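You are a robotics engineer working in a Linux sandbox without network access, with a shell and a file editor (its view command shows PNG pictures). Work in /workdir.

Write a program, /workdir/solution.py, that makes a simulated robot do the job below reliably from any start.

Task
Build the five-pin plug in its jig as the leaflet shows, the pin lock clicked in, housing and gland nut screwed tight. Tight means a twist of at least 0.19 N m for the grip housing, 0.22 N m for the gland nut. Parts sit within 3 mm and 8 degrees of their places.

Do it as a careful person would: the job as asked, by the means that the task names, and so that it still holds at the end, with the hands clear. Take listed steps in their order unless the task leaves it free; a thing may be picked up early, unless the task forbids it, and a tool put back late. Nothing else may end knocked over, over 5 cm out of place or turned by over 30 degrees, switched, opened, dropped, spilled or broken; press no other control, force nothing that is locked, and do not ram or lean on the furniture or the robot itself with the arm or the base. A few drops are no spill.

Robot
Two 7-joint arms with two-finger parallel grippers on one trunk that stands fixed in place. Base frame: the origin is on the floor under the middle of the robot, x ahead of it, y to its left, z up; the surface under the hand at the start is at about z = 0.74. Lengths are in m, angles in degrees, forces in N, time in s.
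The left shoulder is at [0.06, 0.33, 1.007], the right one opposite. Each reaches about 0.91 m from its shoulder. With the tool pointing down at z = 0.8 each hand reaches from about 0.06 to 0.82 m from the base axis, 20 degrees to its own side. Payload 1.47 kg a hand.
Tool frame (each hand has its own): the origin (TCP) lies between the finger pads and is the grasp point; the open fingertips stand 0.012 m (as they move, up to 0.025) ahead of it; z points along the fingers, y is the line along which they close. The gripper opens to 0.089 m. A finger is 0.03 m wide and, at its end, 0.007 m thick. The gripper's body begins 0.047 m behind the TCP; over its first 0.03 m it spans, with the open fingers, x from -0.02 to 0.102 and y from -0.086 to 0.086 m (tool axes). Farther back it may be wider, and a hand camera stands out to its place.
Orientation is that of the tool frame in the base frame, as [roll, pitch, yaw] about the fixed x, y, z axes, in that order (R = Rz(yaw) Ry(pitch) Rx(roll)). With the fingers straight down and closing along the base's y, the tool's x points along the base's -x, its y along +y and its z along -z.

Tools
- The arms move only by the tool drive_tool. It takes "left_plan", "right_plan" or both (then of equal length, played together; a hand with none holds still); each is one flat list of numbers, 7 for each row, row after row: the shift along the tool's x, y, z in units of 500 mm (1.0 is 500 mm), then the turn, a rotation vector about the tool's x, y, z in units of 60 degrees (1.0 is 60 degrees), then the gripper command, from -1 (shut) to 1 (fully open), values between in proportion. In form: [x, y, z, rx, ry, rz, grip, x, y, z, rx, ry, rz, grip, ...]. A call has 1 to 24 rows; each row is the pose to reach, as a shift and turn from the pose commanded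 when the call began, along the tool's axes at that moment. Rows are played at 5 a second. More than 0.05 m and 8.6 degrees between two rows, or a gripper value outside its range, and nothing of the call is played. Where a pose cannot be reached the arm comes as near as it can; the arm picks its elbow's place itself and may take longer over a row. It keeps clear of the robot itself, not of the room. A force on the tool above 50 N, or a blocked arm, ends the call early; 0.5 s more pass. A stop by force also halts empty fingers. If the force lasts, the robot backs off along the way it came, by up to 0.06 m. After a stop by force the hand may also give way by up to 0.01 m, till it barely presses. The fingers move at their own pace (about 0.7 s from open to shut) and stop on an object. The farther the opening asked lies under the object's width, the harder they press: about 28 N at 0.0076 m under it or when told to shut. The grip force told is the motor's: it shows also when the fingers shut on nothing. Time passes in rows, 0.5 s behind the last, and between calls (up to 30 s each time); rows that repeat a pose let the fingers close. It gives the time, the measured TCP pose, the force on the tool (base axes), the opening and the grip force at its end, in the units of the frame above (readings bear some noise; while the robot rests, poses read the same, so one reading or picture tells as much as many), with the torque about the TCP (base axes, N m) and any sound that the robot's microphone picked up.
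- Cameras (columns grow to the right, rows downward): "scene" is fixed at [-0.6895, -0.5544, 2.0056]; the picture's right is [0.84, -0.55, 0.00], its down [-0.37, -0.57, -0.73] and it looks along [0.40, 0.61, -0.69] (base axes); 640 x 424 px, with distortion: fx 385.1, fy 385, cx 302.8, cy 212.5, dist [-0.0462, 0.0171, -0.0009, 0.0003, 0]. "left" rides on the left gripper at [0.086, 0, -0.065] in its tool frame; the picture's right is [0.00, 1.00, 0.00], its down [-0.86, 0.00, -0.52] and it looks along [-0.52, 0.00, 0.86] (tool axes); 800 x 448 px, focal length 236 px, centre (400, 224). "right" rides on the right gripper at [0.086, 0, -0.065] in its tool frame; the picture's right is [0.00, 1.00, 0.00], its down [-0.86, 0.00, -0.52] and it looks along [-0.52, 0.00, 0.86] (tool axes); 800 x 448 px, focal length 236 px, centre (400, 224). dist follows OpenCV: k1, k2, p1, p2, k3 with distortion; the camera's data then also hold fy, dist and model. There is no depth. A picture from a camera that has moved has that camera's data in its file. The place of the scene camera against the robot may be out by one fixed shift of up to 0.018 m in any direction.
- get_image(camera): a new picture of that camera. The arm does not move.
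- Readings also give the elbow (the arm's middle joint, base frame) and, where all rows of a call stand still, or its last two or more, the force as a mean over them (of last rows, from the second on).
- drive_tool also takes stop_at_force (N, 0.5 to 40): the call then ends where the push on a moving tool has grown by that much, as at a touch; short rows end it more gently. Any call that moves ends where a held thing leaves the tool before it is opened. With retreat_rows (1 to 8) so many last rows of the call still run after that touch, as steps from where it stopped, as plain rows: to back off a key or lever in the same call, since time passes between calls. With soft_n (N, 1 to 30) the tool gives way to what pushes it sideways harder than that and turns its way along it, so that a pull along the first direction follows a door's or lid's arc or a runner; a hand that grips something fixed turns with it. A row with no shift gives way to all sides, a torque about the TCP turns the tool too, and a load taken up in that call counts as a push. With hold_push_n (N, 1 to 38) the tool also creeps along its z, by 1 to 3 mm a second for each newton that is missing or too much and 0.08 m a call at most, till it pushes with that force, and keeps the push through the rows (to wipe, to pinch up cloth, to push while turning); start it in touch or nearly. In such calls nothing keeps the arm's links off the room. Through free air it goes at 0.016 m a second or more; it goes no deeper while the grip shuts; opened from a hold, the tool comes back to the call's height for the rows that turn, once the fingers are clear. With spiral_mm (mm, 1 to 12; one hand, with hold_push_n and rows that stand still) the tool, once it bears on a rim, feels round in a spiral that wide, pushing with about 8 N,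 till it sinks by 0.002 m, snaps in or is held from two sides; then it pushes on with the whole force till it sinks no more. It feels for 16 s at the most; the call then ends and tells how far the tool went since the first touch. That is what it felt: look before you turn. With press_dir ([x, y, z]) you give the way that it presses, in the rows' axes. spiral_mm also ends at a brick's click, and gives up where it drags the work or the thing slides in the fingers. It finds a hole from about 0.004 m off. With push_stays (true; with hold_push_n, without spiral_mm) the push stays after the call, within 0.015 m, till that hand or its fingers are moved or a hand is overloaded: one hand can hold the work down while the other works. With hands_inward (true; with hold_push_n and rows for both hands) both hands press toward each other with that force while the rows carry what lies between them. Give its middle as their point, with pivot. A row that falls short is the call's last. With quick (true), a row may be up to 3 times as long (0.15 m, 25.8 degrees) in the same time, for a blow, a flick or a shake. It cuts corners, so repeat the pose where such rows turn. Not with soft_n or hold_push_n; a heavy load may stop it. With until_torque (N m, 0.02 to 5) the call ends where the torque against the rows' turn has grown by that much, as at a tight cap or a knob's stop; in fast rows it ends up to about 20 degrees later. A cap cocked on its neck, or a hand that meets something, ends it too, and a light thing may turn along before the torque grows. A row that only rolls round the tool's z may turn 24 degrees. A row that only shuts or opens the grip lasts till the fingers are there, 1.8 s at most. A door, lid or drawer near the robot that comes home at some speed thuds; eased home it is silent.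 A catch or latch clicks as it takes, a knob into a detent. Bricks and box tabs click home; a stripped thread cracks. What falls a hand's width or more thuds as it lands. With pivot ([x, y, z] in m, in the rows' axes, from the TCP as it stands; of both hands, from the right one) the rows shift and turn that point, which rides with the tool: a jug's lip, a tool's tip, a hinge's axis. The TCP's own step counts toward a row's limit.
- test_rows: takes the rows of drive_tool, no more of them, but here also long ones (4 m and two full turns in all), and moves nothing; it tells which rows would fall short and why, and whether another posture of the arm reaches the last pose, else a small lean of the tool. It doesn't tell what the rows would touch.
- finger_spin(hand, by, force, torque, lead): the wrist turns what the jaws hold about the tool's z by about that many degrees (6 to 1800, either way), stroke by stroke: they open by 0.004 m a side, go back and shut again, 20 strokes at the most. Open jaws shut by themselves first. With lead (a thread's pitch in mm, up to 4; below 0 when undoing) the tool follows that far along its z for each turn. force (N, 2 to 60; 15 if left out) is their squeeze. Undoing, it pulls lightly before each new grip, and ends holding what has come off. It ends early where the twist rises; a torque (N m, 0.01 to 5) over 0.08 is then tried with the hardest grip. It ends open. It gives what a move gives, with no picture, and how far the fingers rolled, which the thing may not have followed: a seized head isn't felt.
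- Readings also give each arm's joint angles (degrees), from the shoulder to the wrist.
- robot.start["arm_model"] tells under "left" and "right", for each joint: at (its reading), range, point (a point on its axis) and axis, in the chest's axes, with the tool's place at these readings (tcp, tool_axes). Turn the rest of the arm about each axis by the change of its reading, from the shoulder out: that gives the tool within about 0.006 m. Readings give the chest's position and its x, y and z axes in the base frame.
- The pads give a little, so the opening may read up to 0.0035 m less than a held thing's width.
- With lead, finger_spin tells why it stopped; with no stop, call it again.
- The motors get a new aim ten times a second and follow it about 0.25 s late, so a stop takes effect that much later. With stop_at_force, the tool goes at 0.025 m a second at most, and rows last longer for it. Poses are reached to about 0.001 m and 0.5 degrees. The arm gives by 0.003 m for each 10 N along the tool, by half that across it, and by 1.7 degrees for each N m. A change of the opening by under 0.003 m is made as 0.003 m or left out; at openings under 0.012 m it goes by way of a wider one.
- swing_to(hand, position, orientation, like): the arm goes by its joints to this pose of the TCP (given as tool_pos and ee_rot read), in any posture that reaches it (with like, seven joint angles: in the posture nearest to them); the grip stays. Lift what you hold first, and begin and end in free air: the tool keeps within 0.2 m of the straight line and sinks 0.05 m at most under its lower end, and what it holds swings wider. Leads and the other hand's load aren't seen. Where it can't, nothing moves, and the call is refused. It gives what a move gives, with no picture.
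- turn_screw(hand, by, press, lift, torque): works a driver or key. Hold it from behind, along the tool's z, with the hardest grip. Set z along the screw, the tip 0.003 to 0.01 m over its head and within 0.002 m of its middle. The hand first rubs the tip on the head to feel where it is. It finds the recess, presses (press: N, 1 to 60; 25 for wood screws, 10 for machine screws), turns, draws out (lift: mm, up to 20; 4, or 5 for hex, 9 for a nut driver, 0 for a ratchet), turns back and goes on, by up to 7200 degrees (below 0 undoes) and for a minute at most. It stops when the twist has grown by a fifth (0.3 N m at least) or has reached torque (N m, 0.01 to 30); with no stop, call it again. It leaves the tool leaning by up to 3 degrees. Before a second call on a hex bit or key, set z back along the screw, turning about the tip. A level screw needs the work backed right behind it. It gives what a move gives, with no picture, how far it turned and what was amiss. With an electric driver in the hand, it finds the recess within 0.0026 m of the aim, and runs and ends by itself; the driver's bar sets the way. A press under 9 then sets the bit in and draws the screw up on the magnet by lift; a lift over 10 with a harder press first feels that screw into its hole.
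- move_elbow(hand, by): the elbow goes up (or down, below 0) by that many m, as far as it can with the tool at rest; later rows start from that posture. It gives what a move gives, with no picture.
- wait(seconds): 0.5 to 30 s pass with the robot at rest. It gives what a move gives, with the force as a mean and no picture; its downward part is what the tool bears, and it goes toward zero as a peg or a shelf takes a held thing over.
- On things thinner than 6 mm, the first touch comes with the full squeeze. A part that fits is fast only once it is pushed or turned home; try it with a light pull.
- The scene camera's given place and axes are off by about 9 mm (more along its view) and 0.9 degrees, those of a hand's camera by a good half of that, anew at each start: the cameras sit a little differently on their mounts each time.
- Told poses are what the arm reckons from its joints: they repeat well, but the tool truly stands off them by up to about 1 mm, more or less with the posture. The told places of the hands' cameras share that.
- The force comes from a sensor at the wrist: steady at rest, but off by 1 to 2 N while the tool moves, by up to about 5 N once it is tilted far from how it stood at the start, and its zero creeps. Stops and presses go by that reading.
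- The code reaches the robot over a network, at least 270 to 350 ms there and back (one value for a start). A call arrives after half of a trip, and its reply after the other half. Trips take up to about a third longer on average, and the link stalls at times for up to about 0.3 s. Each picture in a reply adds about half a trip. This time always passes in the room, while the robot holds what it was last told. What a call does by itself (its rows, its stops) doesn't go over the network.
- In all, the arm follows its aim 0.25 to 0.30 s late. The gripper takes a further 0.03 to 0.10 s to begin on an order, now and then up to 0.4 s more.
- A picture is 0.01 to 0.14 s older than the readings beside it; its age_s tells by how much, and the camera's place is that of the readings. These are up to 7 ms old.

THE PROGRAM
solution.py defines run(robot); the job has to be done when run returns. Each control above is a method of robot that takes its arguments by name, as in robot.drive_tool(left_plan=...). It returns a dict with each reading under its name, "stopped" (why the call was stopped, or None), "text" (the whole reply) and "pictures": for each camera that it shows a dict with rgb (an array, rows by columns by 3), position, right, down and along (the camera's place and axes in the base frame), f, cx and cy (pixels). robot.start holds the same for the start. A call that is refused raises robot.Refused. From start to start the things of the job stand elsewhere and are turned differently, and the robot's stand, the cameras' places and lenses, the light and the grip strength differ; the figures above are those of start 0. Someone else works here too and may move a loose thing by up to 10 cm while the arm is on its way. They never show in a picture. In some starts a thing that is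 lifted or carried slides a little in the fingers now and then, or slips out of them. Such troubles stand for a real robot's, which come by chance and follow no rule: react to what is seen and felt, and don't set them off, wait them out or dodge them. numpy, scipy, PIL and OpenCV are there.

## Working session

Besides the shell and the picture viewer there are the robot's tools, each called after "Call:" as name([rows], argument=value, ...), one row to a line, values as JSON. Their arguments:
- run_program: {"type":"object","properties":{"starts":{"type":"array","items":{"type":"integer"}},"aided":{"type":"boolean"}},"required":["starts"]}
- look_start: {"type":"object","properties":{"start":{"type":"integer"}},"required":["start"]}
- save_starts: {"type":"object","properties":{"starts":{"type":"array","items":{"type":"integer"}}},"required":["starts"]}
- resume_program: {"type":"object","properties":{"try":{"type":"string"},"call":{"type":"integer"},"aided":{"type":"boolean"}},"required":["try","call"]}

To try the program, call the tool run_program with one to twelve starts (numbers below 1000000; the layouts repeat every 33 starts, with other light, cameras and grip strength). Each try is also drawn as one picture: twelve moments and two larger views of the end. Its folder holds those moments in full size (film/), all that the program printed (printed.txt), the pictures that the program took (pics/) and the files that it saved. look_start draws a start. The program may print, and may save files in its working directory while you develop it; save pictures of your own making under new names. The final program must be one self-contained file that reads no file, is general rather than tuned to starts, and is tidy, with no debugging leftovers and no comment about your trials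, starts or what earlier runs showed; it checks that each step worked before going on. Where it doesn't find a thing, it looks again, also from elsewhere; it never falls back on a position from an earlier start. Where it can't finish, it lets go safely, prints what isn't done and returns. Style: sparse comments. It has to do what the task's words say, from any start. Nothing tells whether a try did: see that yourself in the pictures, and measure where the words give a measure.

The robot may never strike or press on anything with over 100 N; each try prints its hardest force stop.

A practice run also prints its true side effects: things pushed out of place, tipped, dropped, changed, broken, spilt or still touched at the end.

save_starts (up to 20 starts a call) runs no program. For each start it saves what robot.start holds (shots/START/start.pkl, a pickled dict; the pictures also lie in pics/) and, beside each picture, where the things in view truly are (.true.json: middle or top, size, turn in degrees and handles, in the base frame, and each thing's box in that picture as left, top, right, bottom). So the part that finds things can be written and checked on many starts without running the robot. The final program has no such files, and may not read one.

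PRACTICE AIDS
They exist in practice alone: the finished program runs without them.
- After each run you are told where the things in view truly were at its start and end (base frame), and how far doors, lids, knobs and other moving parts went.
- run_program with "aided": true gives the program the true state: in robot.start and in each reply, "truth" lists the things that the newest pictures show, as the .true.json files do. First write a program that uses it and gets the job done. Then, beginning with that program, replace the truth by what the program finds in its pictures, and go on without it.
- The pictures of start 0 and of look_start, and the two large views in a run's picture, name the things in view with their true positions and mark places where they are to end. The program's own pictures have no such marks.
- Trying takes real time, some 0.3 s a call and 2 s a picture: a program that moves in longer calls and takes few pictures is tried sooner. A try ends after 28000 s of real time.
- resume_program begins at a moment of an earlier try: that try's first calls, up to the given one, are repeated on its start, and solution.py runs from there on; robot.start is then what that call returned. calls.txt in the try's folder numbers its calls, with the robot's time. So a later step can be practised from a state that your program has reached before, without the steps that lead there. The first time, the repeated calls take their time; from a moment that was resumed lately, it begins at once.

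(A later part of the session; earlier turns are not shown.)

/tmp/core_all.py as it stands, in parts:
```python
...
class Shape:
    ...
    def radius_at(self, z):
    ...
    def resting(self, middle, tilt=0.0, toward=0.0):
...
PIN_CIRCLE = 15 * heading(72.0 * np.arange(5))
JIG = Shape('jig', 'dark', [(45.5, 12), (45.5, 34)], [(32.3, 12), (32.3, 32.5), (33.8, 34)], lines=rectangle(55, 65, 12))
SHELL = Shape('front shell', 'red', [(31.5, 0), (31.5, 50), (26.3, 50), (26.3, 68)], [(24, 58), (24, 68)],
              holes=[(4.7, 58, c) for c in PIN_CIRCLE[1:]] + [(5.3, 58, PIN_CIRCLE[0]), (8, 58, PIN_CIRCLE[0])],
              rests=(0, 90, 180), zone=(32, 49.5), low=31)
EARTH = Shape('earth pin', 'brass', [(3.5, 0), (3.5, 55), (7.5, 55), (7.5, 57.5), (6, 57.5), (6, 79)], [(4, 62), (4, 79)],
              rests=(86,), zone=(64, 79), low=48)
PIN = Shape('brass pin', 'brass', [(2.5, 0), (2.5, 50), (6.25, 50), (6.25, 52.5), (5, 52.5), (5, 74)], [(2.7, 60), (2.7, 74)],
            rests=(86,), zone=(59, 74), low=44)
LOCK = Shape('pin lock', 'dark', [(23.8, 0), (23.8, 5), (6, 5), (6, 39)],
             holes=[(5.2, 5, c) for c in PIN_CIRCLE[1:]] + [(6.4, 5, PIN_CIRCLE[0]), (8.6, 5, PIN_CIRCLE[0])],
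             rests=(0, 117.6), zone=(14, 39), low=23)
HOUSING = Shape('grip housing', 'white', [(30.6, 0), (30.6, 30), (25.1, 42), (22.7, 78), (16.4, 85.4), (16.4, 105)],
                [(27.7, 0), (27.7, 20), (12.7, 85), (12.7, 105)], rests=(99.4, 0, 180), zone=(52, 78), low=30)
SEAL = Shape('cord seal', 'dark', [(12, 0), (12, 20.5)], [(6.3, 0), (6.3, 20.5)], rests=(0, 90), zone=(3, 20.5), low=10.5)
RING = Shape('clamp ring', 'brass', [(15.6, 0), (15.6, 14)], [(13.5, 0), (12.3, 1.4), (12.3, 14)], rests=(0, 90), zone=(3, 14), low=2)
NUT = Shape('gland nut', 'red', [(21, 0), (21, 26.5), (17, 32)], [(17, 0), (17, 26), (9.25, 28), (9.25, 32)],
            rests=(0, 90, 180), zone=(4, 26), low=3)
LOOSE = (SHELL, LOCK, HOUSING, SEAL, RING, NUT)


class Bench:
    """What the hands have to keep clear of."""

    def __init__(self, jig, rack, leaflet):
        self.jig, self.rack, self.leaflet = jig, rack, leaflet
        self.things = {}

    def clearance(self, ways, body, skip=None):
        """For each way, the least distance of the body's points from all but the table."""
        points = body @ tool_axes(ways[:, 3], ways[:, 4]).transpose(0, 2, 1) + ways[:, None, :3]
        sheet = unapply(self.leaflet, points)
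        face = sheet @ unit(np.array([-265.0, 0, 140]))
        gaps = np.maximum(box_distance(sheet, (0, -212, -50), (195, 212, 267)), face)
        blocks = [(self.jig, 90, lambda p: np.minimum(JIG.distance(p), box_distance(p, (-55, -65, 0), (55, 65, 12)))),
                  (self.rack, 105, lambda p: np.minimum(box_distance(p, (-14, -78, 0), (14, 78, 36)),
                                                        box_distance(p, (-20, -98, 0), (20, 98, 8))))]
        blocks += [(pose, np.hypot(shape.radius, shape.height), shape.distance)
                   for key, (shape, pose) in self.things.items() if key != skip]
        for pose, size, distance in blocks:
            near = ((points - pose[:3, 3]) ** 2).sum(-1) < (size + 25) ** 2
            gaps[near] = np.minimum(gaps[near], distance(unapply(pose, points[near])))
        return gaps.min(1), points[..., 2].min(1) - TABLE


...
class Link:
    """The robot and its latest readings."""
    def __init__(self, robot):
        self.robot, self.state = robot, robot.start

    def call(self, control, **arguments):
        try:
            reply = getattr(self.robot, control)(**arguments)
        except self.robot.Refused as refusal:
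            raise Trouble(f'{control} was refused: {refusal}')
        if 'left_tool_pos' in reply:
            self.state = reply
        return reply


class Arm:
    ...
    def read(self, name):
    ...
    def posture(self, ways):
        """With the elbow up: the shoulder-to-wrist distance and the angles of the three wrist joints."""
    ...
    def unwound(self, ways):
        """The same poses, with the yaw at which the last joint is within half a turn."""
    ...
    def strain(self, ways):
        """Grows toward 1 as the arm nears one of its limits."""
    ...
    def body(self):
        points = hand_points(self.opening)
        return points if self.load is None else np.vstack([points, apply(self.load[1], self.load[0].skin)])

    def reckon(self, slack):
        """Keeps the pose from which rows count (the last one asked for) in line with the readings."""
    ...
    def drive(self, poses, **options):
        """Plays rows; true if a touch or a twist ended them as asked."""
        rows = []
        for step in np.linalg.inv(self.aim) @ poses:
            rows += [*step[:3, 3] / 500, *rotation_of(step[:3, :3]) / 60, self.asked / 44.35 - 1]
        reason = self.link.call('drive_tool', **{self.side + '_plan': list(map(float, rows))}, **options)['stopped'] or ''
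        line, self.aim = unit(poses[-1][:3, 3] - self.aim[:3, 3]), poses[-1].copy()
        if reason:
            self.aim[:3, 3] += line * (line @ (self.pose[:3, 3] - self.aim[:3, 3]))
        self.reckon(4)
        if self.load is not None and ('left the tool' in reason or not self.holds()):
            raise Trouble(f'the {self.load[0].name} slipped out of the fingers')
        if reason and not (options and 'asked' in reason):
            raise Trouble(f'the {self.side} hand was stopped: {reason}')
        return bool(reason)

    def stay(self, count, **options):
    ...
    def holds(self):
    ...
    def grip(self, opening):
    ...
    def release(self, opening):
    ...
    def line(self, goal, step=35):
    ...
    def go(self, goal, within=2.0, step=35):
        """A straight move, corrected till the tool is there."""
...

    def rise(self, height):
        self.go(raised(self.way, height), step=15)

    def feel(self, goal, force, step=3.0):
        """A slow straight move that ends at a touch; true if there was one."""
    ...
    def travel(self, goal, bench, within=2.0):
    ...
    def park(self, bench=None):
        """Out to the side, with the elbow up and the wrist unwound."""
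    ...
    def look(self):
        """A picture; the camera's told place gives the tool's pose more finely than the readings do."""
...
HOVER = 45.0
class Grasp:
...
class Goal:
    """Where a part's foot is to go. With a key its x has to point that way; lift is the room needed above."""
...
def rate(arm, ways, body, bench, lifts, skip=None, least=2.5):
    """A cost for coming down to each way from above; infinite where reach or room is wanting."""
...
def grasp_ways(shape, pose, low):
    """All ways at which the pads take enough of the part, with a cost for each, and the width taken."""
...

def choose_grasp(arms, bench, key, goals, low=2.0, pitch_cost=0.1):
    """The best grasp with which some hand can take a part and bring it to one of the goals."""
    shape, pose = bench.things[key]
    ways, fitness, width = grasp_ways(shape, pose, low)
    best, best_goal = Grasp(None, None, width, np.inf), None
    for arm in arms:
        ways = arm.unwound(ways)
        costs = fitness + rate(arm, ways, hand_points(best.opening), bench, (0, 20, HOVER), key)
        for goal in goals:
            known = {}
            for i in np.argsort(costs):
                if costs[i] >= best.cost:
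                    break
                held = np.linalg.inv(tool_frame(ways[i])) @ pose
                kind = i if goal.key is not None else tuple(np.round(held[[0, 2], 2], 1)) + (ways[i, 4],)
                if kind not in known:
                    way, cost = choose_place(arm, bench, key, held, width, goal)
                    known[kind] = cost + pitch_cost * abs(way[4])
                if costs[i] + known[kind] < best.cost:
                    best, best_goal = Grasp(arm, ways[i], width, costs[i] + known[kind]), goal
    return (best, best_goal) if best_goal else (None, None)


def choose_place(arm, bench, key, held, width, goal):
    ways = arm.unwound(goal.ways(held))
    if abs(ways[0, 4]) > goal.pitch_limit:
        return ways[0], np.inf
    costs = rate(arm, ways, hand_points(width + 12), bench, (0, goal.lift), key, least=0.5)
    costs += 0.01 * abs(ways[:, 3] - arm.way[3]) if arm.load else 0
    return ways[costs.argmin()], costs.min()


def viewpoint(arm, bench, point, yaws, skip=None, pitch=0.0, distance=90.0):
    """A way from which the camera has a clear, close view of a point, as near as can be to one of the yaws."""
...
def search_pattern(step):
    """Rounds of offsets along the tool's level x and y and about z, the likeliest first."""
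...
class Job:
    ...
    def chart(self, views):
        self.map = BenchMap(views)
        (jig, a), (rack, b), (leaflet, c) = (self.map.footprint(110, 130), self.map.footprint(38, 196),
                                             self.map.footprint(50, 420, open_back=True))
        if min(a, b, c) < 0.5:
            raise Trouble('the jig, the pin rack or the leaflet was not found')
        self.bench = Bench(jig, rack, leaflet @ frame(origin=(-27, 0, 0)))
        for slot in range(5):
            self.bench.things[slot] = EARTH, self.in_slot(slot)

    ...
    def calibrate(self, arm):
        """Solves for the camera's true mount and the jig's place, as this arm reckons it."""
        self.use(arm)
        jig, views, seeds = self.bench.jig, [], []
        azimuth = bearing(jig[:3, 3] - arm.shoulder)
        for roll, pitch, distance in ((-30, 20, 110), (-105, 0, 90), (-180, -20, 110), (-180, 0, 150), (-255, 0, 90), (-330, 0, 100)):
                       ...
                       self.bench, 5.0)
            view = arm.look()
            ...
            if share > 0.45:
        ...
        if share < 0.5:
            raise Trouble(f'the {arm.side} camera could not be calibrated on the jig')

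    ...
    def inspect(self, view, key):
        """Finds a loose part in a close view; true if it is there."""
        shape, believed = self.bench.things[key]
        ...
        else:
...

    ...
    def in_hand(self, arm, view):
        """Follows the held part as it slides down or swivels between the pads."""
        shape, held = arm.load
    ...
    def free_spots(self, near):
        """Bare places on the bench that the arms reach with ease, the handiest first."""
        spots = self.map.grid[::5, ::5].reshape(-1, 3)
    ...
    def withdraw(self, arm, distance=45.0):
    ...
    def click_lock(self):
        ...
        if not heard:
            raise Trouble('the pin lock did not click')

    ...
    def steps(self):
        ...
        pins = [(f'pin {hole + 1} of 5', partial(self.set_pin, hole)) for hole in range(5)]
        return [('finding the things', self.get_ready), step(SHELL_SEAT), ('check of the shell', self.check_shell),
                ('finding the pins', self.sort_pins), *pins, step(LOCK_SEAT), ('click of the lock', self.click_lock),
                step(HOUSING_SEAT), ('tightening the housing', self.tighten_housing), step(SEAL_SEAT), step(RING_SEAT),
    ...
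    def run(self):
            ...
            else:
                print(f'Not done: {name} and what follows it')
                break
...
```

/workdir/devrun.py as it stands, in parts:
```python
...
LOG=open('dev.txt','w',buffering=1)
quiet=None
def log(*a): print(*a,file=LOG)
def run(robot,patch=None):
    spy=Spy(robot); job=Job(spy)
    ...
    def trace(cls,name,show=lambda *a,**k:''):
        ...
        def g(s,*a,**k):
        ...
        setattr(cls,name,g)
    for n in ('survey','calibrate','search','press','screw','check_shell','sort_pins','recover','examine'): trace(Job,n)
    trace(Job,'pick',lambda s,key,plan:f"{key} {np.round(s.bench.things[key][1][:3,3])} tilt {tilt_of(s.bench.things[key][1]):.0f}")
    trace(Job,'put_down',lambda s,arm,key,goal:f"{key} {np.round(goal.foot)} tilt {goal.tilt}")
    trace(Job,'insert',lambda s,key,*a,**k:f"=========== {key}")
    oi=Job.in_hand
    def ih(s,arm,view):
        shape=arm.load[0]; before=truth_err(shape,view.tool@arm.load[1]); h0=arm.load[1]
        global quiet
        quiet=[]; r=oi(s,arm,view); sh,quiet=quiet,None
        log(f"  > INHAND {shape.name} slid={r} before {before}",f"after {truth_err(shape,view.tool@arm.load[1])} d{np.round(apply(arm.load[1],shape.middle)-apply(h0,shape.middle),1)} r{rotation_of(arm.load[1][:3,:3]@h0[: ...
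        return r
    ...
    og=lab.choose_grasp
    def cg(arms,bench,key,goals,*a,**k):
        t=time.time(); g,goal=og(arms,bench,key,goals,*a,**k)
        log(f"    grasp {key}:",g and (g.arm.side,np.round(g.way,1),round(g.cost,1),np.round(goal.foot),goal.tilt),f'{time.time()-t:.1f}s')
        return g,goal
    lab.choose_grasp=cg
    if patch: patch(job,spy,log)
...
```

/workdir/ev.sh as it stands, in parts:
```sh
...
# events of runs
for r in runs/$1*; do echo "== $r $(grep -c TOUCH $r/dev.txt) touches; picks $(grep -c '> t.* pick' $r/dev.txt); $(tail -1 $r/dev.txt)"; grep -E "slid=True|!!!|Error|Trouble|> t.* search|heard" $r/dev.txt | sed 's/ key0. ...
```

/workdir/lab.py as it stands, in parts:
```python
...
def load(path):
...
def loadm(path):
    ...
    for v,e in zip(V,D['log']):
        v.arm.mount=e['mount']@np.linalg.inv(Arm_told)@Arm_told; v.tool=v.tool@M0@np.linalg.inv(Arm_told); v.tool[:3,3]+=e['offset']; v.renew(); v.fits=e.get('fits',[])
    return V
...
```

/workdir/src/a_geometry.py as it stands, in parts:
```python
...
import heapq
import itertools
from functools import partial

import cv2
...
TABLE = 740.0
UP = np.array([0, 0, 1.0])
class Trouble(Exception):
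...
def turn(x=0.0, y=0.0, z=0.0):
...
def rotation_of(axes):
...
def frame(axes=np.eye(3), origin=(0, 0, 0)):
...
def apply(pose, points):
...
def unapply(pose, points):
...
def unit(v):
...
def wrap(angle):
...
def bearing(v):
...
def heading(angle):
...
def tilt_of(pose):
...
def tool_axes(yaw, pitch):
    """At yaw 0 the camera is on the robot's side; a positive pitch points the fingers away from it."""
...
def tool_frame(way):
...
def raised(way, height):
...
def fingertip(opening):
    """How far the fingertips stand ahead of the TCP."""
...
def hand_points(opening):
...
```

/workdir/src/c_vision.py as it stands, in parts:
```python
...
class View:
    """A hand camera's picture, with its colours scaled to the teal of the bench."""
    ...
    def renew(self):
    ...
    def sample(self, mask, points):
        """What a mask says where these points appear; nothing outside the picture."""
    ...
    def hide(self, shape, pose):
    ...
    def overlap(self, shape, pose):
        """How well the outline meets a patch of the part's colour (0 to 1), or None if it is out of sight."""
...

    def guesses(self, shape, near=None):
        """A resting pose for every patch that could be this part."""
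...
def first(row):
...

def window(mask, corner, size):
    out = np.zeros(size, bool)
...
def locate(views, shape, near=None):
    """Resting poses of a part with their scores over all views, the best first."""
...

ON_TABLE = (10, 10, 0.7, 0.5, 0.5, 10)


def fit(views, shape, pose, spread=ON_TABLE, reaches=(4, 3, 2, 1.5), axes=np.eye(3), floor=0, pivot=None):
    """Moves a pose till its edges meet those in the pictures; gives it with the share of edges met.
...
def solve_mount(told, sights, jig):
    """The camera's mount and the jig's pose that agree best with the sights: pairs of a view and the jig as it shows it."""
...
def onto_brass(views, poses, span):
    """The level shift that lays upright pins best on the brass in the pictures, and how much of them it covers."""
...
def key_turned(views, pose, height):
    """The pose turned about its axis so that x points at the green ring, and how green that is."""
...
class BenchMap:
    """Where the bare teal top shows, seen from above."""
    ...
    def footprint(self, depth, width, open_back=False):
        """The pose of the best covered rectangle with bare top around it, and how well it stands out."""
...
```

```bash
cd /workdir && cat > src/f_job.py <<'E'


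# ---------------------------------------------------------------- the job

SEAT = TABLE + 12
JIG_TOP = TABLE + 34
PIN_TOPS = SEAT + 82
NECK = SEAT + 155
TWIST = 0.35
SURVEY = ((440, 360), (620, 360), (620, 100), (440, 100))
WIDER_SURVEY = ((340, 200), (500, 560), (690, 480), (700, 230), (520, -40))


class Part:
    """A part and its seat: a spot on a base part or the jig, and the height of its foot above all, on the rim and home.

    step: the spacing of tries; key: its turn against the base, if that matters; hidden: up to where it is covered.
    """

    def __init__(self, shape, base, spot, clear, entry, home, step, key=None, hidden=0):
        self.shape, self.base, self.spot, self.step, self.key, self.hidden = shape, base, spot, step, key, hidden
        self.name, self.is_pin = shape.name, shape in (PIN, EARTH)
        self.clear, self.entry, self.home = clear, entry, home
        self.lowest = max(home, PIN_TOPS + 3 - shape.low) if self.is_pin else home

    def seated(self, base):
        return frame(turn(z=bearing(base[:3, 0]) + (self.key or 0)), np.r_[apply(base, self.spot)[:2], self.home])

    def goal(self, base, z):
        pose = self.seated(base)
        key = None if self.key is None else bearing(pose[:3, 0])
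        return Goal(np.r_[pose[:2, 3], z], key, lift=self.clear + 8 - z, pitch_limit=62)


FRONT_SHELL = Part(SHELL, None, 12 * UP, JIG_TOP, JIG_TOP, SEAT, 1.4, key=180, hidden=JIG_TOP + 2)
PINS = [Part(shape, FRONT_SHELL, hole + 58 * UP, PIN_TOPS, SEAT + 58, PIN_TOPS - shape.height, 1.8, hidden=SEAT + 69)
        for shape, hole in zip((EARTH, PIN, PIN, PIN, PIN), PIN_CIRCLE)]
PIN_LOCK = Part(LOCK, FRONT_SHELL, 60 * UP, PIN_TOPS, PIN_TOPS, SEAT + 62, 0.9, key=0, hidden=SEAT + 66)
GRIP_HOUSING = Part(HOUSING, FRONT_SHELL, 60 * UP, SEAT + 101, SEAT + 68, SEAT + 58, 1.4)
CORD_SEAL = Part(SEAL, GRIP_HOUSING, 105 * UP, NECK, NECK, NECK - 10, 1.1, hidden=NECK + 1)
CLAMP_RING = Part(RING, GRIP_HOUSING, 105 * UP, NECK + 11, NECK + 11, NECK, 0.9)
GLAND_NUT = Part(NUT, GRIP_HOUSING, 105 * UP, NECK + 14, NECK + 14, NECK - 4, 1.2)
LOOSE = (FRONT_SHELL, PIN_LOCK, GRIP_HOUSING, CORD_SEAL, CLAMP_RING, GLAND_NUT)


class Job:
    def __init__(self, robot):
        self.link = Link(robot)
        self.arms = [Arm(self.link, side) for side in ('left', 'right')]
        self.bench = self.map = None
        self.placed, self.slots, self.set_down, self.misses = {}, {}, set(), []

    def use(self, arm):
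        for other in self.arms:
            if other is not arm:
                other.park(self.bench)
        return arm

    def nearest(self, point):
        return min(self.arms, key=lambda arm: np.hypot(*(point - arm.shoulder)[:2]) + arm.sign)

    @property
    def main(self):
        return self.nearest(self.bench.jig[:3, 3])

    # ---- finding things

    def survey(self, stops=SURVEY):
        views = []
        for arm in sorted(self.arms, key=lambda arm: arm.parked):
            self.use(arm).parked = False
            arm.grip(88.7)
            for x, y in stops:
                way = arm.unwound(np.array([x, y * arm.sign, 1030, 180, -25.0]))
                if self.bench is None:
                    arm.go(way, 5.0)
                else:
                    arm.travel(way, self.bench, 5.0)
                views.append(arm.look())
            if self.bench is None:
                arm.go(arm.unwound(np.array([440, 400 * arm.sign, 1050, 180, 0.0])), 5.0)
        return views

    def chart(self, views):
        self.map = BenchMap(views)
        (jig, a), (rack, b), (leaflet, c) = (self.map.footprint(110, 130), self.map.footprint(38, 196),
                                             self.map.footprint(50, 420, open_back=True))
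        if min(a, b, c) < 0.5:
            raise Trouble('the jig, the pin rack or the leaflet was not found')
        self.bench = Bench(jig, rack, leaflet @ frame(origin=(-27, 0, 0)))
        self.bench.things.update({pin: rack @ frame(origin=(0, 30 * slot - 60, 6)) for slot, pin in enumerate(PINS)})

    def calibrate(self, arm, far_views):
        """Solves for the camera's true mount and the jig's place, as this arm reckons it."""
        self.use(arm)
        jig, sights = self.bench.jig, []
        azimuth = bearing(jig[:3, 3] - arm.shoulder)
        for roll, pitch, distance in ((-30, 20, 110), (-105, 0, 90), (-180, -20, 110), (-180, 0, 150), (-255, 0, 90), (-330, 0, 100)):
            way = viewpoint(arm, self.bench, jig[:3, 3] + 34 * UP, [azimuth + roll], pitch=pitch, distance=distance)
            arm.travel(way, self.bench, 5.0)
            view = arm.look()
            starts = [jig] + [frame(jig[:3, :3], pose[:3, 3]) for _, pose in locate([view], JIG, jig[:3, 3])[:2]]
            sights.append((view, *max((fit([view], JIG, start, AFLOAT, (8, 6, 4, 3, 2)) for start in starts), key=second)))
        for _ in range(2):
            views, good = [sight[0] for sight in sights], [(view, seen) for view, seen, share in sights if share > 0.5]
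            if len(good) < 4:
                raise Trouble(f'the {arm.side} camera could not be calibrated on the jig')
            arm.mount, arm.jig = solve_mount(arm.told_mount, good, jig)
            for view in views + far_views:
                view.renew()
            sights = [(view, *fit([view], JIG, arm.jig, AFLOAT)) for view in views[:6] + far_views]

    def get_ready(self):
        self.bench = None
        for arm in sorted(self.arms, key=lambda arm: -arm.sign * arm.pose[1, 3]):
            arm.park()
        views = self.survey()
        self.chart(views)
        for arm in self.arms[::-1]:
            self.calibrate(arm, [view for view in views if view.arm is arm])
        self.chart(views)
        self.bench.jig = frame(self.main.jig[:3, :3], np.mean([arm.jig[:3, 3] for arm in self.arms], axis=0))
        for part in LOOSE:
            self.note(views, part)

    def look_round(self, arm, point, yaws=(-70, 70), skip=None):
        self.use(arm).grip(70)
        views = []
        for yaw in bearing(point - arm.shoulder) + 180 + np.array(yaws):
            arm.travel(viewpoint(arm, self.bench, point, [yaw], skip, distance=75), self.bench, 5.0)
            views.append(arm.look())
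        return views

    def sort_pins(self):
        """Finds each pin in the rack and tells the earth pin by its green band."""
        rack = self.bench.rack[:3, 3]
        views = self.look_round(self.nearest(rack), rack + 75 * UP, (-150, -60))
        shift = frame(origin=onto_brass(views, [self.bench.things[pin] for pin in PINS], 14)[0])
        found = []
        for pin in PINS:
            pose = shift @ self.bench.things[pin]
            step, cover = onto_brass(views, [pose], 4)
            pose[:3, 3] += step
            found.append((np.mean([view.banded(pose) for view in views]), cover, pose))
        earth = max(found, key=first)
        if min(map(second, found)) < 0.75 or earth[0] < 0.15:
            raise Trouble('the five pins were not made out in the rack')
        self.slots = dict(zip(PINS, [row[2] for row in sorted(found, key=lambda row: row is not earth)]))
        self.bench.rack = shift @ self.bench.rack
        self.bench.things.update(self.slots)

    def candidates(self, views, part, near=None):
        """Likely poses of a loose part, leaving out the places of other things."""
        found = []
        for score, pose in locate(views, part.shape, near):
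            middle = apply(pose, part.shape.middle)
            if score > 0.45 and self.bench.clearance(np.r_[middle, 0, 0][None], np.zeros((1, 3)), part)[0][0] > 0:
                found.append((score, pose))
        return found

    def note(self, views, part):
        """Notes the likeliest place of a loose part; true if there is one."""
        def merit(row):
            score, pose = row
            misses = sum(other is part and np.linalg.norm(place - pose[:3, 3]) < 20 for other, place in self.misses)
            return score + 0.06 * (abs(tilt_of(pose) - part.shape.rests[0]) < 1) - 0.15 * misses

        found = self.candidates(views, part)
        if found:
            self.bench.things[part] = max(found, key=merit)[1]
        return bool(found)

    def search(self, part):
        """Looks for a part on the plug, in the rack and all over the bench."""
        if self.on_plug(part):
            return
        if part.is_pin:
            top = apply(self.slots[part], 70 * UP)
            if onto_brass(self.look_round(self.nearest(top), top, (-150, -60)), [self.slots[part]], 3)[1] > 0.8:
                self.bench.things[part] = self.slots[part]
                return
        views = []
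        for stops in (SURVEY, WIDER_SURVEY):
            views += self.survey(stops)
            self.map = BenchMap(views)
            for other in LOOSE:
                if other is not part and other not in self.placed:
                    self.note(views, other)
            if self.note(views, part):
                return
        raise Trouble(f'the {part.name} was not found')

    def on_plug(self, part):
        """Looks at a seat from two sides and notes its part as placed or as standing on the rim; false if it is not there."""
        shape, arm = part.shape, self.main
        home = part.seated(self.base_of(arm, part))
        starts = [frame(origin=UP * lift) @ home for lift in np.arange(0, (part.entry - part.home) * (not part.is_pin) + 3, 4)]
        self.bench.things[part] = starts[-1]
        views = self.look_round(arm, apply(home, UP * (shape.height - 5)), skip=part)
        del self.bench.things[part]
        results = [fit(views, shape, home, (1, 1, 1, 0.5, 0.5, 3), (3, 2, 1.5), floor=part.hidden)]
        results += [fit(views, shape, start, (3, 3, 3, 4, 4, 5), (6, 4, 3, 2, 1.5), floor=part.hidden) for start in starts]
        pose, share = max(results, key=lambda row: row[1] + 0.1 * (row is results[0]))
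        colour = min(view.coloured(shape, pose, part.hidden) for view in views)
        if share < 0.35 or colour < 0.5:
            return False
        self.bench.things[part] = pose
        if abs(pose[2, 3] - part.home) < 4 and tilt_of(pose) < 5:
            self.settle(part, pose, arm)
        return True

    def racked(self, part):
        return part.is_pin and tilt_of(self.bench.things[part]) < 20

    def inspect(self, view, part):
        """Finds a loose part in a close view; true if it is there."""
        shape, believed = part.shape, self.bench.things[part]
        if self.racked(part):
            return onto_brass([view], [believed], 3)[1] > 0.7
        results = []
        for start in [believed] + [pose for _, pose in self.candidates([view], part, believed[:3, 3])[:5]]:
            pose, share = fit([view], shape, start)
            if shape.holes and tilt_of(pose) < 20:
                pose, green = key_turned([view], pose, shape.holes[0][1])
                pose, share = fit([view], shape, pose)
                share *= min(1, green / 0.15)
            results.append((share + (view.overlap(shape, pose) or 0) + 0.05 * (abs(tilt_of(pose) - tilt_of(believed)) < 10), pose))
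        score, self.bench.things[part] = max(results, key=first)
        return score > 1.05

    # ---- taking and putting down

    def free_spots(self, near):
        """Bare places on the bench that the arms reach with ease, the handiest first."""
        spots = self.map.grid[::5, ::5].reshape(-1, 3)
        room = cv2.distanceTransform((self.map.bare > 0.9).astype(np.uint8), cv2.DIST_L2, 5)[::5, ::5].ravel() * self.map.CELL
        for part, pose in self.bench.things.items():
            room = np.minimum(room, part.shape.distance(unapply(pose, spots)))
        ways = np.c_[spots + 50 * UP, np.full(len(spots), -180.0), np.zeros(len(spots))]
        cost = np.hypot(*(spots - near)[:, :2].T) + 8 * np.maximum(95 - room, 0) + 3 * np.maximum(430 - spots[:, 0], 0)
        cost += sum(3 * np.maximum(arm.posture(ways)[0] - 540, 0) for arm in (self.main, self.nearest(near)))
        chosen = []
        for spot in spots[np.argsort(cost + 1e4 * (room < 50))[:300]]:
            if all(np.linalg.norm(spot - other) > 70 for other in chosen):
                chosen.append(spot)
        return chosen[:3]

    def resting_goals(self, shape, near, tilts):
        return [Goal(np.r_[spot[:2], shape.resting(spot, tilt)[2, 3]], tilt=tilt) for tilt in tilts for spot in self.free_spots(near)]

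    def plan(self, part, arms):
        """A grasp, and where the part has to be put down for a new one (None if it goes straight into the plug)."""
        shape, pose, direct = part.shape, self.bench.things[part], None
        if tilt_of(pose) < 20 or part.is_pin:
            direct = choose_grasp(arms, self.bench, part, part.goal(self.base_of(arms[0], part), part.lowest), shape.low, 1.0)
        if direct and (direct.cost < 45 or part in self.set_down or part.is_pin):
            return direct, None
        lying = [tilt for tilt in shape.rests if tilt % 180]
        for goal in self.resting_goals(shape, pose[:3, 3], [0] * (not part.is_pin) + lying * (tilt_of(pose) > 20)):
            grasp = choose_grasp(arms, self.bench, part, goal)
            if grasp:
                return grasp, goal
        if direct:
            return direct, None
        raise Trouble(f'the {part.name} cannot be reached')

    def pick(self, part):
        """Takes a part; gives the arm and where to put it down, or None if the part is not where it was."""
        shape, things, racked = part.shape, self.bench.things, self.racked(part)
        grasp, goal = self.plan(part, self.arms)
        arm, believed, taken = self.use(grasp.arm), things[part], UP * np.mean(shape.zone)
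        arm.grip(max(grasp.opening, 60))
        arm.travel(viewpoint(arm, self.bench, apply(believed, taken), grasp.way[3] + np.array([-70, 70]), part, distance=100),
                   self.bench, 5.0)
        views = [arm.look()]
        if not self.inspect(views[0], part):
            self.misses.append((part, believed[:3, 3]))
            del things[part]
            return None
        seen = things[part]
        if np.linalg.norm(seen[:3, 3] - believed[:3, 3]) > 15 or abs(tilt_of(seen) - tilt_of(believed)) > 20:
            return None
        grasp, goal = self.plan(part, [arm])
        arm.grip(grasp.opening)
        arm.travel(raised(grasp.way, HOVER), self.bench)
        views.append(arm.look())
        pose = frame(origin=onto_brass(views, [seen], 4)[0]) @ seen if racked else seen
        pose, _ = fit(views, shape, pose, (3, 3, 1, 0.7, 0.7, 3), (3, 2, 1.5), floor=TABLE + 40 * racked)
        if not racked and fit(views[1:], shape, pose, (0.01,) * 6, (1.5,))[1] < 0.25:
            return None
        way = grasp.way.copy()
        way[:3] += apply(pose, taken) - apply(seen, taken)
        way[3] += wrap(bearing(pose[:3, 2]) - bearing(seen[:3, 2])) if 30 < tilt_of(pose) < 150 else 0
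        arm.go(raised(way, HOVER), 0.8)
        if arm.feel(way, 6, 5) and arm.way[2] > way[2] + 3:
            raise Trouble(f'the fingers met something above the {part.name}')
        arm.grip(grasp.width - 10)
        if not arm.holds() or not -5.5 < arm.opening - grasp.width < 3:
            raise Trouble(f'the {part.name} was not gripped')
        held = np.linalg.inv(arm.pose) @ pose
        held[1, 3] -= apply(held, taken)[1]
        del things[part]
        arm.load = part, held
        arm.go(raised(way, HOVER if racked else 30), step=10)
        return arm, goal

    def in_hand(self, arm, view):
        """Follows the held part as it slides down or swivels between the pads."""
        part, held = arm.load
        pose, axes = view.tool @ held, tool_axes(arm.way[3], 0)
        pads = apply(view.tool, UP * (fingertip(arm.opening) - 7))
        kept, share = fit([view], part.shape, pose, (0.3, 0.4, 0.5, 0.3, 0.4, 0.3), (1.5, 1.5), axes, pivot=pads)
        best = share + 0.12, kept
        for drop, swivel in ((0, 0), (-4, 0), (4, 0), (9, 0), (0, 8), (0, -8)):
            spin = turn(*axes[:, 1] * swivel)
            start = frame(spin, pads - spin @ pads - drop * UP) @ pose
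            slid, met = fit([view], part.shape, start, (0.3, 0.4, 4, 0.3, 4, 0.3), (5, 3, 2, 1.5), axes, pivot=pads)
            # Glints on a pin mimic small shifts.
            if not part.is_pin or abs(slid[2, 3] - pose[2, 3]) > 3 or abs(slid[:2, 3] - pose[:2, 3]).max() > 7:
                best = max(best, (met, slid), key=first)
        arm.load = part, np.linalg.inv(view.tool) @ best[1]

    def put_down(self, arm, goals):
        part, shape = arm.load[0], arm.load[0].shape
        for goal in goals:
            way, cost = choose_place(arm, self.bench, part, arm.load[1], arm.opening, goal)
            if np.isfinite(cost):
                break
        else:
            raise Trouble(f'no room to put the {part.name} down')
        arm.travel(raised(way, 25), self.bench)
        self.in_hand(arm, arm.look())
        way = goal.ways(arm.load[1], [way[3]])[0]
        arm.go(raised(way, 15))
        arm.feel(raised(way, -8), 3)
        pose, tilt = arm.pose @ arm.load[1], min(shape.rests, key=lambda tilt: abs(tilt - goal.tilt))
        arm.release(arm.opening + 12)
        self.bench.things[part] = shape.resting(apply(pose, shape.middle), tilt, bearing(pose[:3, 2] if tilt % 180 else pose[:3, 0]))
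        self.set_down.add(part)
        arm.withdraw(45)

    # ---- putting in

    def settle(self, part, pose, arm):
        self.placed[part] = np.linalg.inv(arm.jig) @ pose
        self.bench.things[part] = self.bench.jig @ self.placed[part]

    def base_of(self, arm, part):
        return arm.jig if part.base is None else arm.jig @ self.placed[part.base]

    def line_up(self, arm, part, way):
        """Looks at the held part and its seat together; gives the way that brings the part home."""
        view = arm.look()
        self.in_hand(arm, view)
        view.hide(part.shape, view.tool @ arm.load[1])
        base = self.base_of(arm, part)
        shape, floor = (JIG, 0) if part.base is None else (part.base.shape, JIG_TOP + 2)
        seen, share = fit([view], shape, base, (0.7, 0.7, 0.3, 0.1, 0.1, 0.1), (2, 1.5), floor=floor)
        aim = part.goal(seen if share > 0.35 else base, part.home).ways(arm.load[1], [way[3]])[0]
        aim[3] = way[3] + wrap(aim[3] - way[3])
        return aim

    def insert(self, arm, part):
        """Lowers a part into its seat, trying around it while it stands on the rim, and lets go."""
        way, cost = choose_place(arm, self.bench, part, arm.load[1], arm.opening, part.goal(self.base_of(arm, part), part.lowest))
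        if not np.isfinite(cost):
            raise Trouble(f'the {part.name} cannot be put in with this grasp')
        arm.travel(raised(way, part.clear + 12 - part.lowest), self.bench)
        over, clear = part.entry + 3 - part.home, part.clear - part.home
        for offsets in search_pattern(part.step):
            aim = self.line_up(arm, part, way)
            depth, done = -3, 4
            if part.is_pin:
                depth = max(0, PIN_TOPS + 2.5 - apply(tool_frame(aim), hand_points(arm.opening))[:, 2].min())
                done = over - 14
            arm.go(raised(aim, clear + 5), 1.0)
            if part.clear == part.entry or not arm.feel(raised(aim, over + 1), 4, 5):
                for x, y, twist in offsets:
                    way = aim + np.r_[turn(z=aim[3]) @ [x, y, 0], 0 if part.key is None else twist, 0]
                    arm.go(raised(way, over), 0.8)
                    arm.feel(raised(way, depth), 4, 2.5)
                    if done < arm.way[2] - aim[2] < over - 6:
                        arm.feel(raised(way, depth), 7, 2.5)
                    if arm.way[2] - aim[2] < done:
                        arm.release(arm.opening + 10)
                        return arm.withdraw(25)
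                    arm.go(raised(way, over), step=10)
            arm.go(raised(aim, clear + 12), step=10)
        raise Trouble(f'the {part.name} does not go in')

    def put_in(self, part):
        """Brings a part to its seat, putting it down on the way where it has to be gripped anew."""
        try:
            for _ in range(10):
                if part not in self.bench.things:
                    self.search(part)
                if part in self.placed:
                    return
                arm, goal = self.pick(part) or (None, None)
                if goal:
                    self.put_down(arm, [goal])
                elif arm:
                    self.insert(arm, part)
            raise Trouble(f'the {part.name} could not be put in')
        except Trouble:
            self.bench.things.pop(part, None)
            raise

    # ---- clicking and screwing

    def over_plug(self, part, z, opening, lift):
        """Brings the nearer hand over a part of the plug, as upright as its reach allows; gives the way down at z."""
        arm = self.use(self.main)
        arm.grip(opening)
        axis = (arm.jig @ self.placed[part])[:2, 3]
        yaw = bearing(np.r_[axis, 0] - arm.shoulder) + 180

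        def upright(height):
            ways = arm.unwound(np.array([[*axis, height, yaw, -lean] for lean in np.arange(0, 15, 0.5)]))
            return ways[np.argmax(arm.strain(ways) <= 1)]

        arm.travel(upright(z + lift), self.bench, 0.8)
        return arm, upright(z)

    def click_lock(self):
        """Presses on the lock's stem with shut fingers till it is heard to snap in."""
        arm, way = self.over_plug(FRONT_SHELL, PIN_LOCK.home + LOCK.height + fingertip(0) - 8, 0, 28)
        if not arm.feel(way, 3):
            raise Trouble('the stem of the pin lock was not felt')
        for force in (14, 20, 25, 30):
            if not self.link.snapped:
                arm.stay(6, hold_push_n=force)
        arm.go(raised(way, 28), 2.0, 15)
        if not self.link.snapped:
            raise Trouble('the pin lock did not click')

    def tighten(self, part, grip, lead, foot):
        """Screws a part down till it holds the twist; the fingertips take it at grip over its foot, which ends at foot."""
        shape = part.shape
        width = 2 * shape.radius_at(np.mean(shape.zone))
        arm, way = self.over_plug(part, part.home + grip + fingertip(width), width + 18, shape.height - grip + 12)
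        if arm.feel(way, 6, 5):
            raise Trouble(f'the fingers met something beside the {part.name}')
        tight = any(arm.spin(720, lead, TWIST) for _ in range(3))
        arm.withdraw(10)
        pose = arm.jig @ self.placed[part]
        pose[2, 3] = foot
        views = self.look_round(arm, apply(pose, UP * (shape.height - 10)), skip=part)
        pose, share = fit(views, shape, pose, (2, 2, 3, 0.3, 0.3, 0.1))
        if not tight or share < 0.3 or abs(pose[2, 3] - foot) > 2.5:
            raise Trouble(f'the {part.name} is not screwed down tight')
        self.settle(part, pose, arm)

    # ---- the leaflet's steps

    def steps(self):
        def putting_in(*parts):
            return [(f'putting in the {part.name}', partial(self.put_in, part)) for part in parts]

        return [('finding the things', self.get_ready), ('finding the pins', self.sort_pins),
                *putting_in(FRONT_SHELL, *PINS, PIN_LOCK), ('clicking the pin lock in', self.click_lock),
                *putting_in(GRIP_HOUSING),
                ('tightening the grip housing', partial(self.tighten, GRIP_HOUSING, 52, 4, NECK - HOUSING.height)),
                *putting_in(CORD_SEAL, CLAMP_RING, GLAND_NUT),
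                ('tightening the gland nut', partial(self.tighten, GLAND_NUT, 6, 3, NECK - 14))]

    def recover(self):
        """Lifts the hands clear after a mishap and puts down what they still hold."""
        for arm in self.arms:
            if arm.load is None and arm.holds():
                arm.release(arm.opening + 10)
            if not arm.parked:
                arm.line(raised(arm.way, max(40, TABLE + 140 - arm.way[2])), 15)
            if arm.load:
                part = arm.load[0]
                tilts = sorted(part.shape.rests + (60,) * part.is_pin, key=lambda tilt: abs(tilt - tilt_of(arm.pose @ arm.load[1])))
                self.put_down(arm, self.resting_goals(part.shape, arm.way[:3], tilts))

    def attempt(self, name, step):
        for _ in range(6):
            try:
                self.recover() if _ else None
                step()
                return True
            except Trouble as trouble:
                print(f'While {name}: {trouble}')
        return False

    def run(self):
        steps = self.steps()
        while steps and self.attempt(*steps[0]):
            steps.pop(0)
        if steps:
            print('Not done:', ', '.join(name for name, _ in steps))
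            with suppress(Trouble):
                self.recover()
        for arm in self.arms:
            with suppress(Trouble):
                arm.park(self.bench)


def run(robot):
    Job(robot).run()
E
python - <<'E'
def sub(p,*pairs):
    s=open(p).read()
    for a,b in pairs:
        assert s.count(a)==1,(p,a,s.count(a))
        s=s.replace(a,b)
    open(p,'w').write(s)
sub('src/a_geometry.py',("import itertools\n","import itertools\nfrom contextlib import suppress\n"))
sub('src/b_shapes.py',("LOOSE = (SHELL, LOCK, HOUSING, SEAL, RING, NUT)\n",""),
("""        blocks += [(pose, np.hypot(shape.radius, shape.height), shape.distance)
                   for key, (shape, pose) in self.things.items() if key != skip]""",
"""        blocks += [(pose, np.hypot(part.shape.radius, part.shape.height), part.shape.distance)
                   for part, pose in self.things.items() if part is not skip]"""),
('''"""What the hands have to keep clear of."""''','''"""What the hands have to keep clear of; things holds the pose of each part that is known and not in a hand."""'''))
sub('src/c_vision.py',("ON_TABLE = (10, 10, 0.7, 0.5, 0.5, 10)\n","ON_TABLE = (10, 10, 0.7, 0.5, 0.5, 10)\nAFLOAT = (10, 10, 10, 1, 1, 10)\n"),
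("def window(","def second(row):\n    return row[1]\n\n\ndef window("),
("    def guesses(self",'''    def coloured(self, shape, pose, floor):
        """The share of a part's near side, above floor, that shows its colour."""
        facing = unit(shape.skin[:, :2]) @ unit(unapply(pose, self.camera[:3, 3])[:2]) > 0.5
        points = apply(pose, shape.skin[facing] * [0.9, 0.9, 0.9] + 0.1 * shape.middle)
        points = points[self.sample(self.free, points) & (points[:, 2] > floor)]
        return self.sample(self.masks[shape.colour][0], points).sum() / max(len(points), 1)

    def banded(self, pose):
        """How green an upright pin is where the earth pin has its band."""
        band = apply(pose, np.outer(np.linspace(63, 72, 8), UP)) + 5.5 * heading(bearing(self.camera[:3, 3] - pose[:3, 3]))
        return self.sample(np.clip(self.image[..., 1] / self.image[..., 0] - 1.3, 0, 0.7), band).mean()

    def guesses(self'''))
sub('src/d_arm.py',("        self.robot, self.state = robot, robot.start\n","        self.robot, self.state, self.snapped = robot, robot.start, False\n"),
("        return reply\n","        self.snapped |= any(sound in (reply.get('heard') or '') for sound in ('snap', 'click'))\n        return reply\n"),
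("self.load[0].skin","self.load[0].shape.skin"),
("""            raise Trouble(f'the {self.load[0].name} slipped out of the fingers')
        if reason and not (options and 'asked' in reason):
            raise Trouble(f'the {self.side} hand was stopped: {reason}')
        return bool(reason)
""","""            part = self.load[0]
            self.release(self.opening + 10)
            raise Trouble(f'the {part.name} slipped out of the fingers')
        if reason and 'asked' not in reason and 'left the tool' not in reason:
            raise Trouble(f'the {self.side} hand was stopped: {reason}')
        return 'asked' in reason
"""),
('''"""Plays rows; true if a touch or a twist ended them as asked."""''','''"""Plays rows; true if a touch ended them as asked."""'''),
("""    def rise(self, height):
        self.go(raised(self.way, height), step=15)
""","""    def withdraw(self, distance):
        way = self.way
        self.go(way - distance * np.r_[tool_axes(*way[3:])[:, 2], 0, 0], 3.0, 15)

    def spin(self, angle, lead, torque):
        \"\"\"Screws what stands between the jaws; true if it took the torque.\"\"\"
        reason = self.link.call('finger_spin', hand=self.side, by=angle, lead=lead, torque=torque)['stopped'] or ''
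        self.asked = self.opening
        self.reckon(0)
        return 'torque asked for' in reason
"""))
s=open('src/e_plan.py').read()
a=s.index("def choose_grasp"); b=s.index("def choose_place")
s=s[:a]+'''def choose_grasp(arms, bench, part, goal, low=2.0, pitch_cost=0.1):
    """The best grasp with which some hand can take a part and bring it to the goal, or None."""
    pose = bench.things[part]
    ways, fitness, width = grasp_ways(part.shape, pose, low)
    best = Grasp(None, None, width, np.inf)
    for arm in arms:
        ways, known = arm.unwound(ways), {}
        costs = fitness + rate(arm, ways, hand_points(best.opening), bench, (0, 20, HOVER), part)
        for i in np.argsort(costs):
            if costs[i] >= best.cost:
                break
            held = np.linalg.inv(tool_frame(ways[i])) @ pose
            kind = i if goal.key is not None else tuple(np.round(held[[0, 2], 2], 1)) + (ways[i, 4],)
            if kind not in known:
                way, cost = choose_place(arm, bench, part, held, width, goal)
                known[kind] = cost + pitch_cost * abs(way[4])
            if costs[i] + known[kind] < best.cost:
                best = Grasp(arm, ways[i], width, costs[i] + known[kind])
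    return best if best.arm else None


'''+s[b:]
s=s.replace("def choose_place(arm, bench, key, held","def choose_place(arm, bench, part, held").replace("(0, goal.lift), key, least","(0, goal.lift), part, least")
open('src/e_plan.py','w').write(s)

sub('devrun.py',("('survey','calibrate','search','press','screw','check_shell','sort_pins','recover','examine')","('survey','calibrate','click_lock','tighten','sort_pins','recover')"),
("""    trace(Job,'pick',lambda s,key,plan:f"{key} {np.round(s.bench.things[key][1][:3,3])} tilt {tilt_of(s.bench.things[key][1]):.0f}")
    trace(Job,'put_down',lambda s,arm,key,goal:f"{key} {np.round(goal.foot)} tilt {goal.tilt}")
    trace(Job,'insert',lambda s,key,*a,**k:f"=========== {key}")
""","""    trace(Job,'pick',lambda s,p:f"{p.name} {np.round(s.bench.things[p][:3,3])} tilt {tilt_of(s.bench.things[p]):.0f}")
    trace(Job,'put_down',lambda s,arm,goals:f"{arm.load[0].name} {np.round(goals[0].foot)} tilt {goals[0].tilt}")
    trace(Job,'put_in',lambda s,p:f"=========== {p.name}")
    trace(Job,'insert',lambda s,arm,p:p.name); trace(Job,'on_plug',lambda s,p:p.name)
    op=Job.on_plug
    def op_(s,p):
        r=op(s,p); spy.log[-1]['on_plug']=(ORDER.index(p),r,p in s.placed,p.seated(s.base_of(s.main,p)))
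        log('  > ONPLUG',p.name,r,'placed' if p in s.placed else 'NOT PLACED'); return r
    Job.on_plug=op_
    oc2=View.coloured
    def col(s,*a):
        r=oc2(s,*a); log(f'    colour {r:.2f}'); return r
    View.coloured=col
    ob=lab.onto_brass
    def ob_(v,p,span):
        r=ob(v,p,span); log('    brass',len(v),len(p),r[0][:2],round(float(r[1]),2)); return r
    lab.onto_brass=ob_
    osm=lab.solve_mount
    def sm(t,sights,jig):
        m,j=osm(t,sights,jig); log('  > MOUNT',len(sights),(np.linalg.inv(t)@m)[:3,3],rotation_of((np.linalg.inv(t)@m)[:3,:3]),j[:3,3],round(bearing(j[:3,0]),2)); return m,j
    lab.solve_mount=sm
"""),
("shape=arm.load[0]; before","shape=arm.load[0].shape; before"),
("""        log(f"  > INHAND {shape.name} slid={r} before""","""        r=bool(np.linalg.norm(apply(arm.load[1],shape.middle)-apply(h0,shape.middle))>1.5)
        log(f"  > INHAND {shape.name} slid={r} before"""),
("""    def cg(arms,bench,key,goals,*a,**k):
        t=time.time(); g,goal=og(arms,bench,key,goals,*a,**k)
        log(f"    grasp {key}:",g and (g.arm.side,np.round(g.way,1),round(g.cost,1),np.round(goal.foot),goal.tilt),f'{time.time()-t:.1f}s')
        return g,goal
""","""    def cg(arms,bench,p,goal,*a,**k):
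        t=time.time(); g=og(arms,bench,p,goal,*a,**k)
        log(f"    grasp {p.name}:",g and (g.arm.side,np.round(g.way,1),round(g.cost,1),np.round(goal.foot),goal.tilt),f'{time.time()-t:.1f}s')
        return g
"""),
("quiet=None\n","quiet=None\nORDER=[FRONT_SHELL,*PINS,PIN_LOCK,GRIP_HOUSING,CORD_SEAL,CLAMP_RING,GLAND_NUT]\n"))
sub('lab.py',("v.fits=e.get('fits',[])","v.fits=e.get('fits',[]); v.on_plug=e.get('on_plug')"))
sub('ev.sh',("> t.* search|heard","NOT PLACED|> t.* survey|heard"))
E
python -c "import lab" && python -m pyflakes /tmp/core_all.py 2>&1 | head
```

```text
python3.13: No module named pyflakes
```

```bash
cd /workdir && grep -ho "'heard': '[^']*'" runs/*/dev.txt | sort | uniq -c; python - <<'E'
def sub(p,*pairs):
    s=open(p).read()
    for a,b in pairs:
        assert s.count(a)==1,(p,a,s.count(a))
        s=s.replace(a,b)
    open(p,'w').write(s)
sub('src/f_job.py',("""        for _ in range(6):
            try:
                self.recover() if _ else None
                step()
""","""        for failures in range(6):
            try:
                if failures:
                    self.recover()
                step()
"""))
E
```

```text
      5 'heard': 'snap'
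      1 'heard': 'thud'
```

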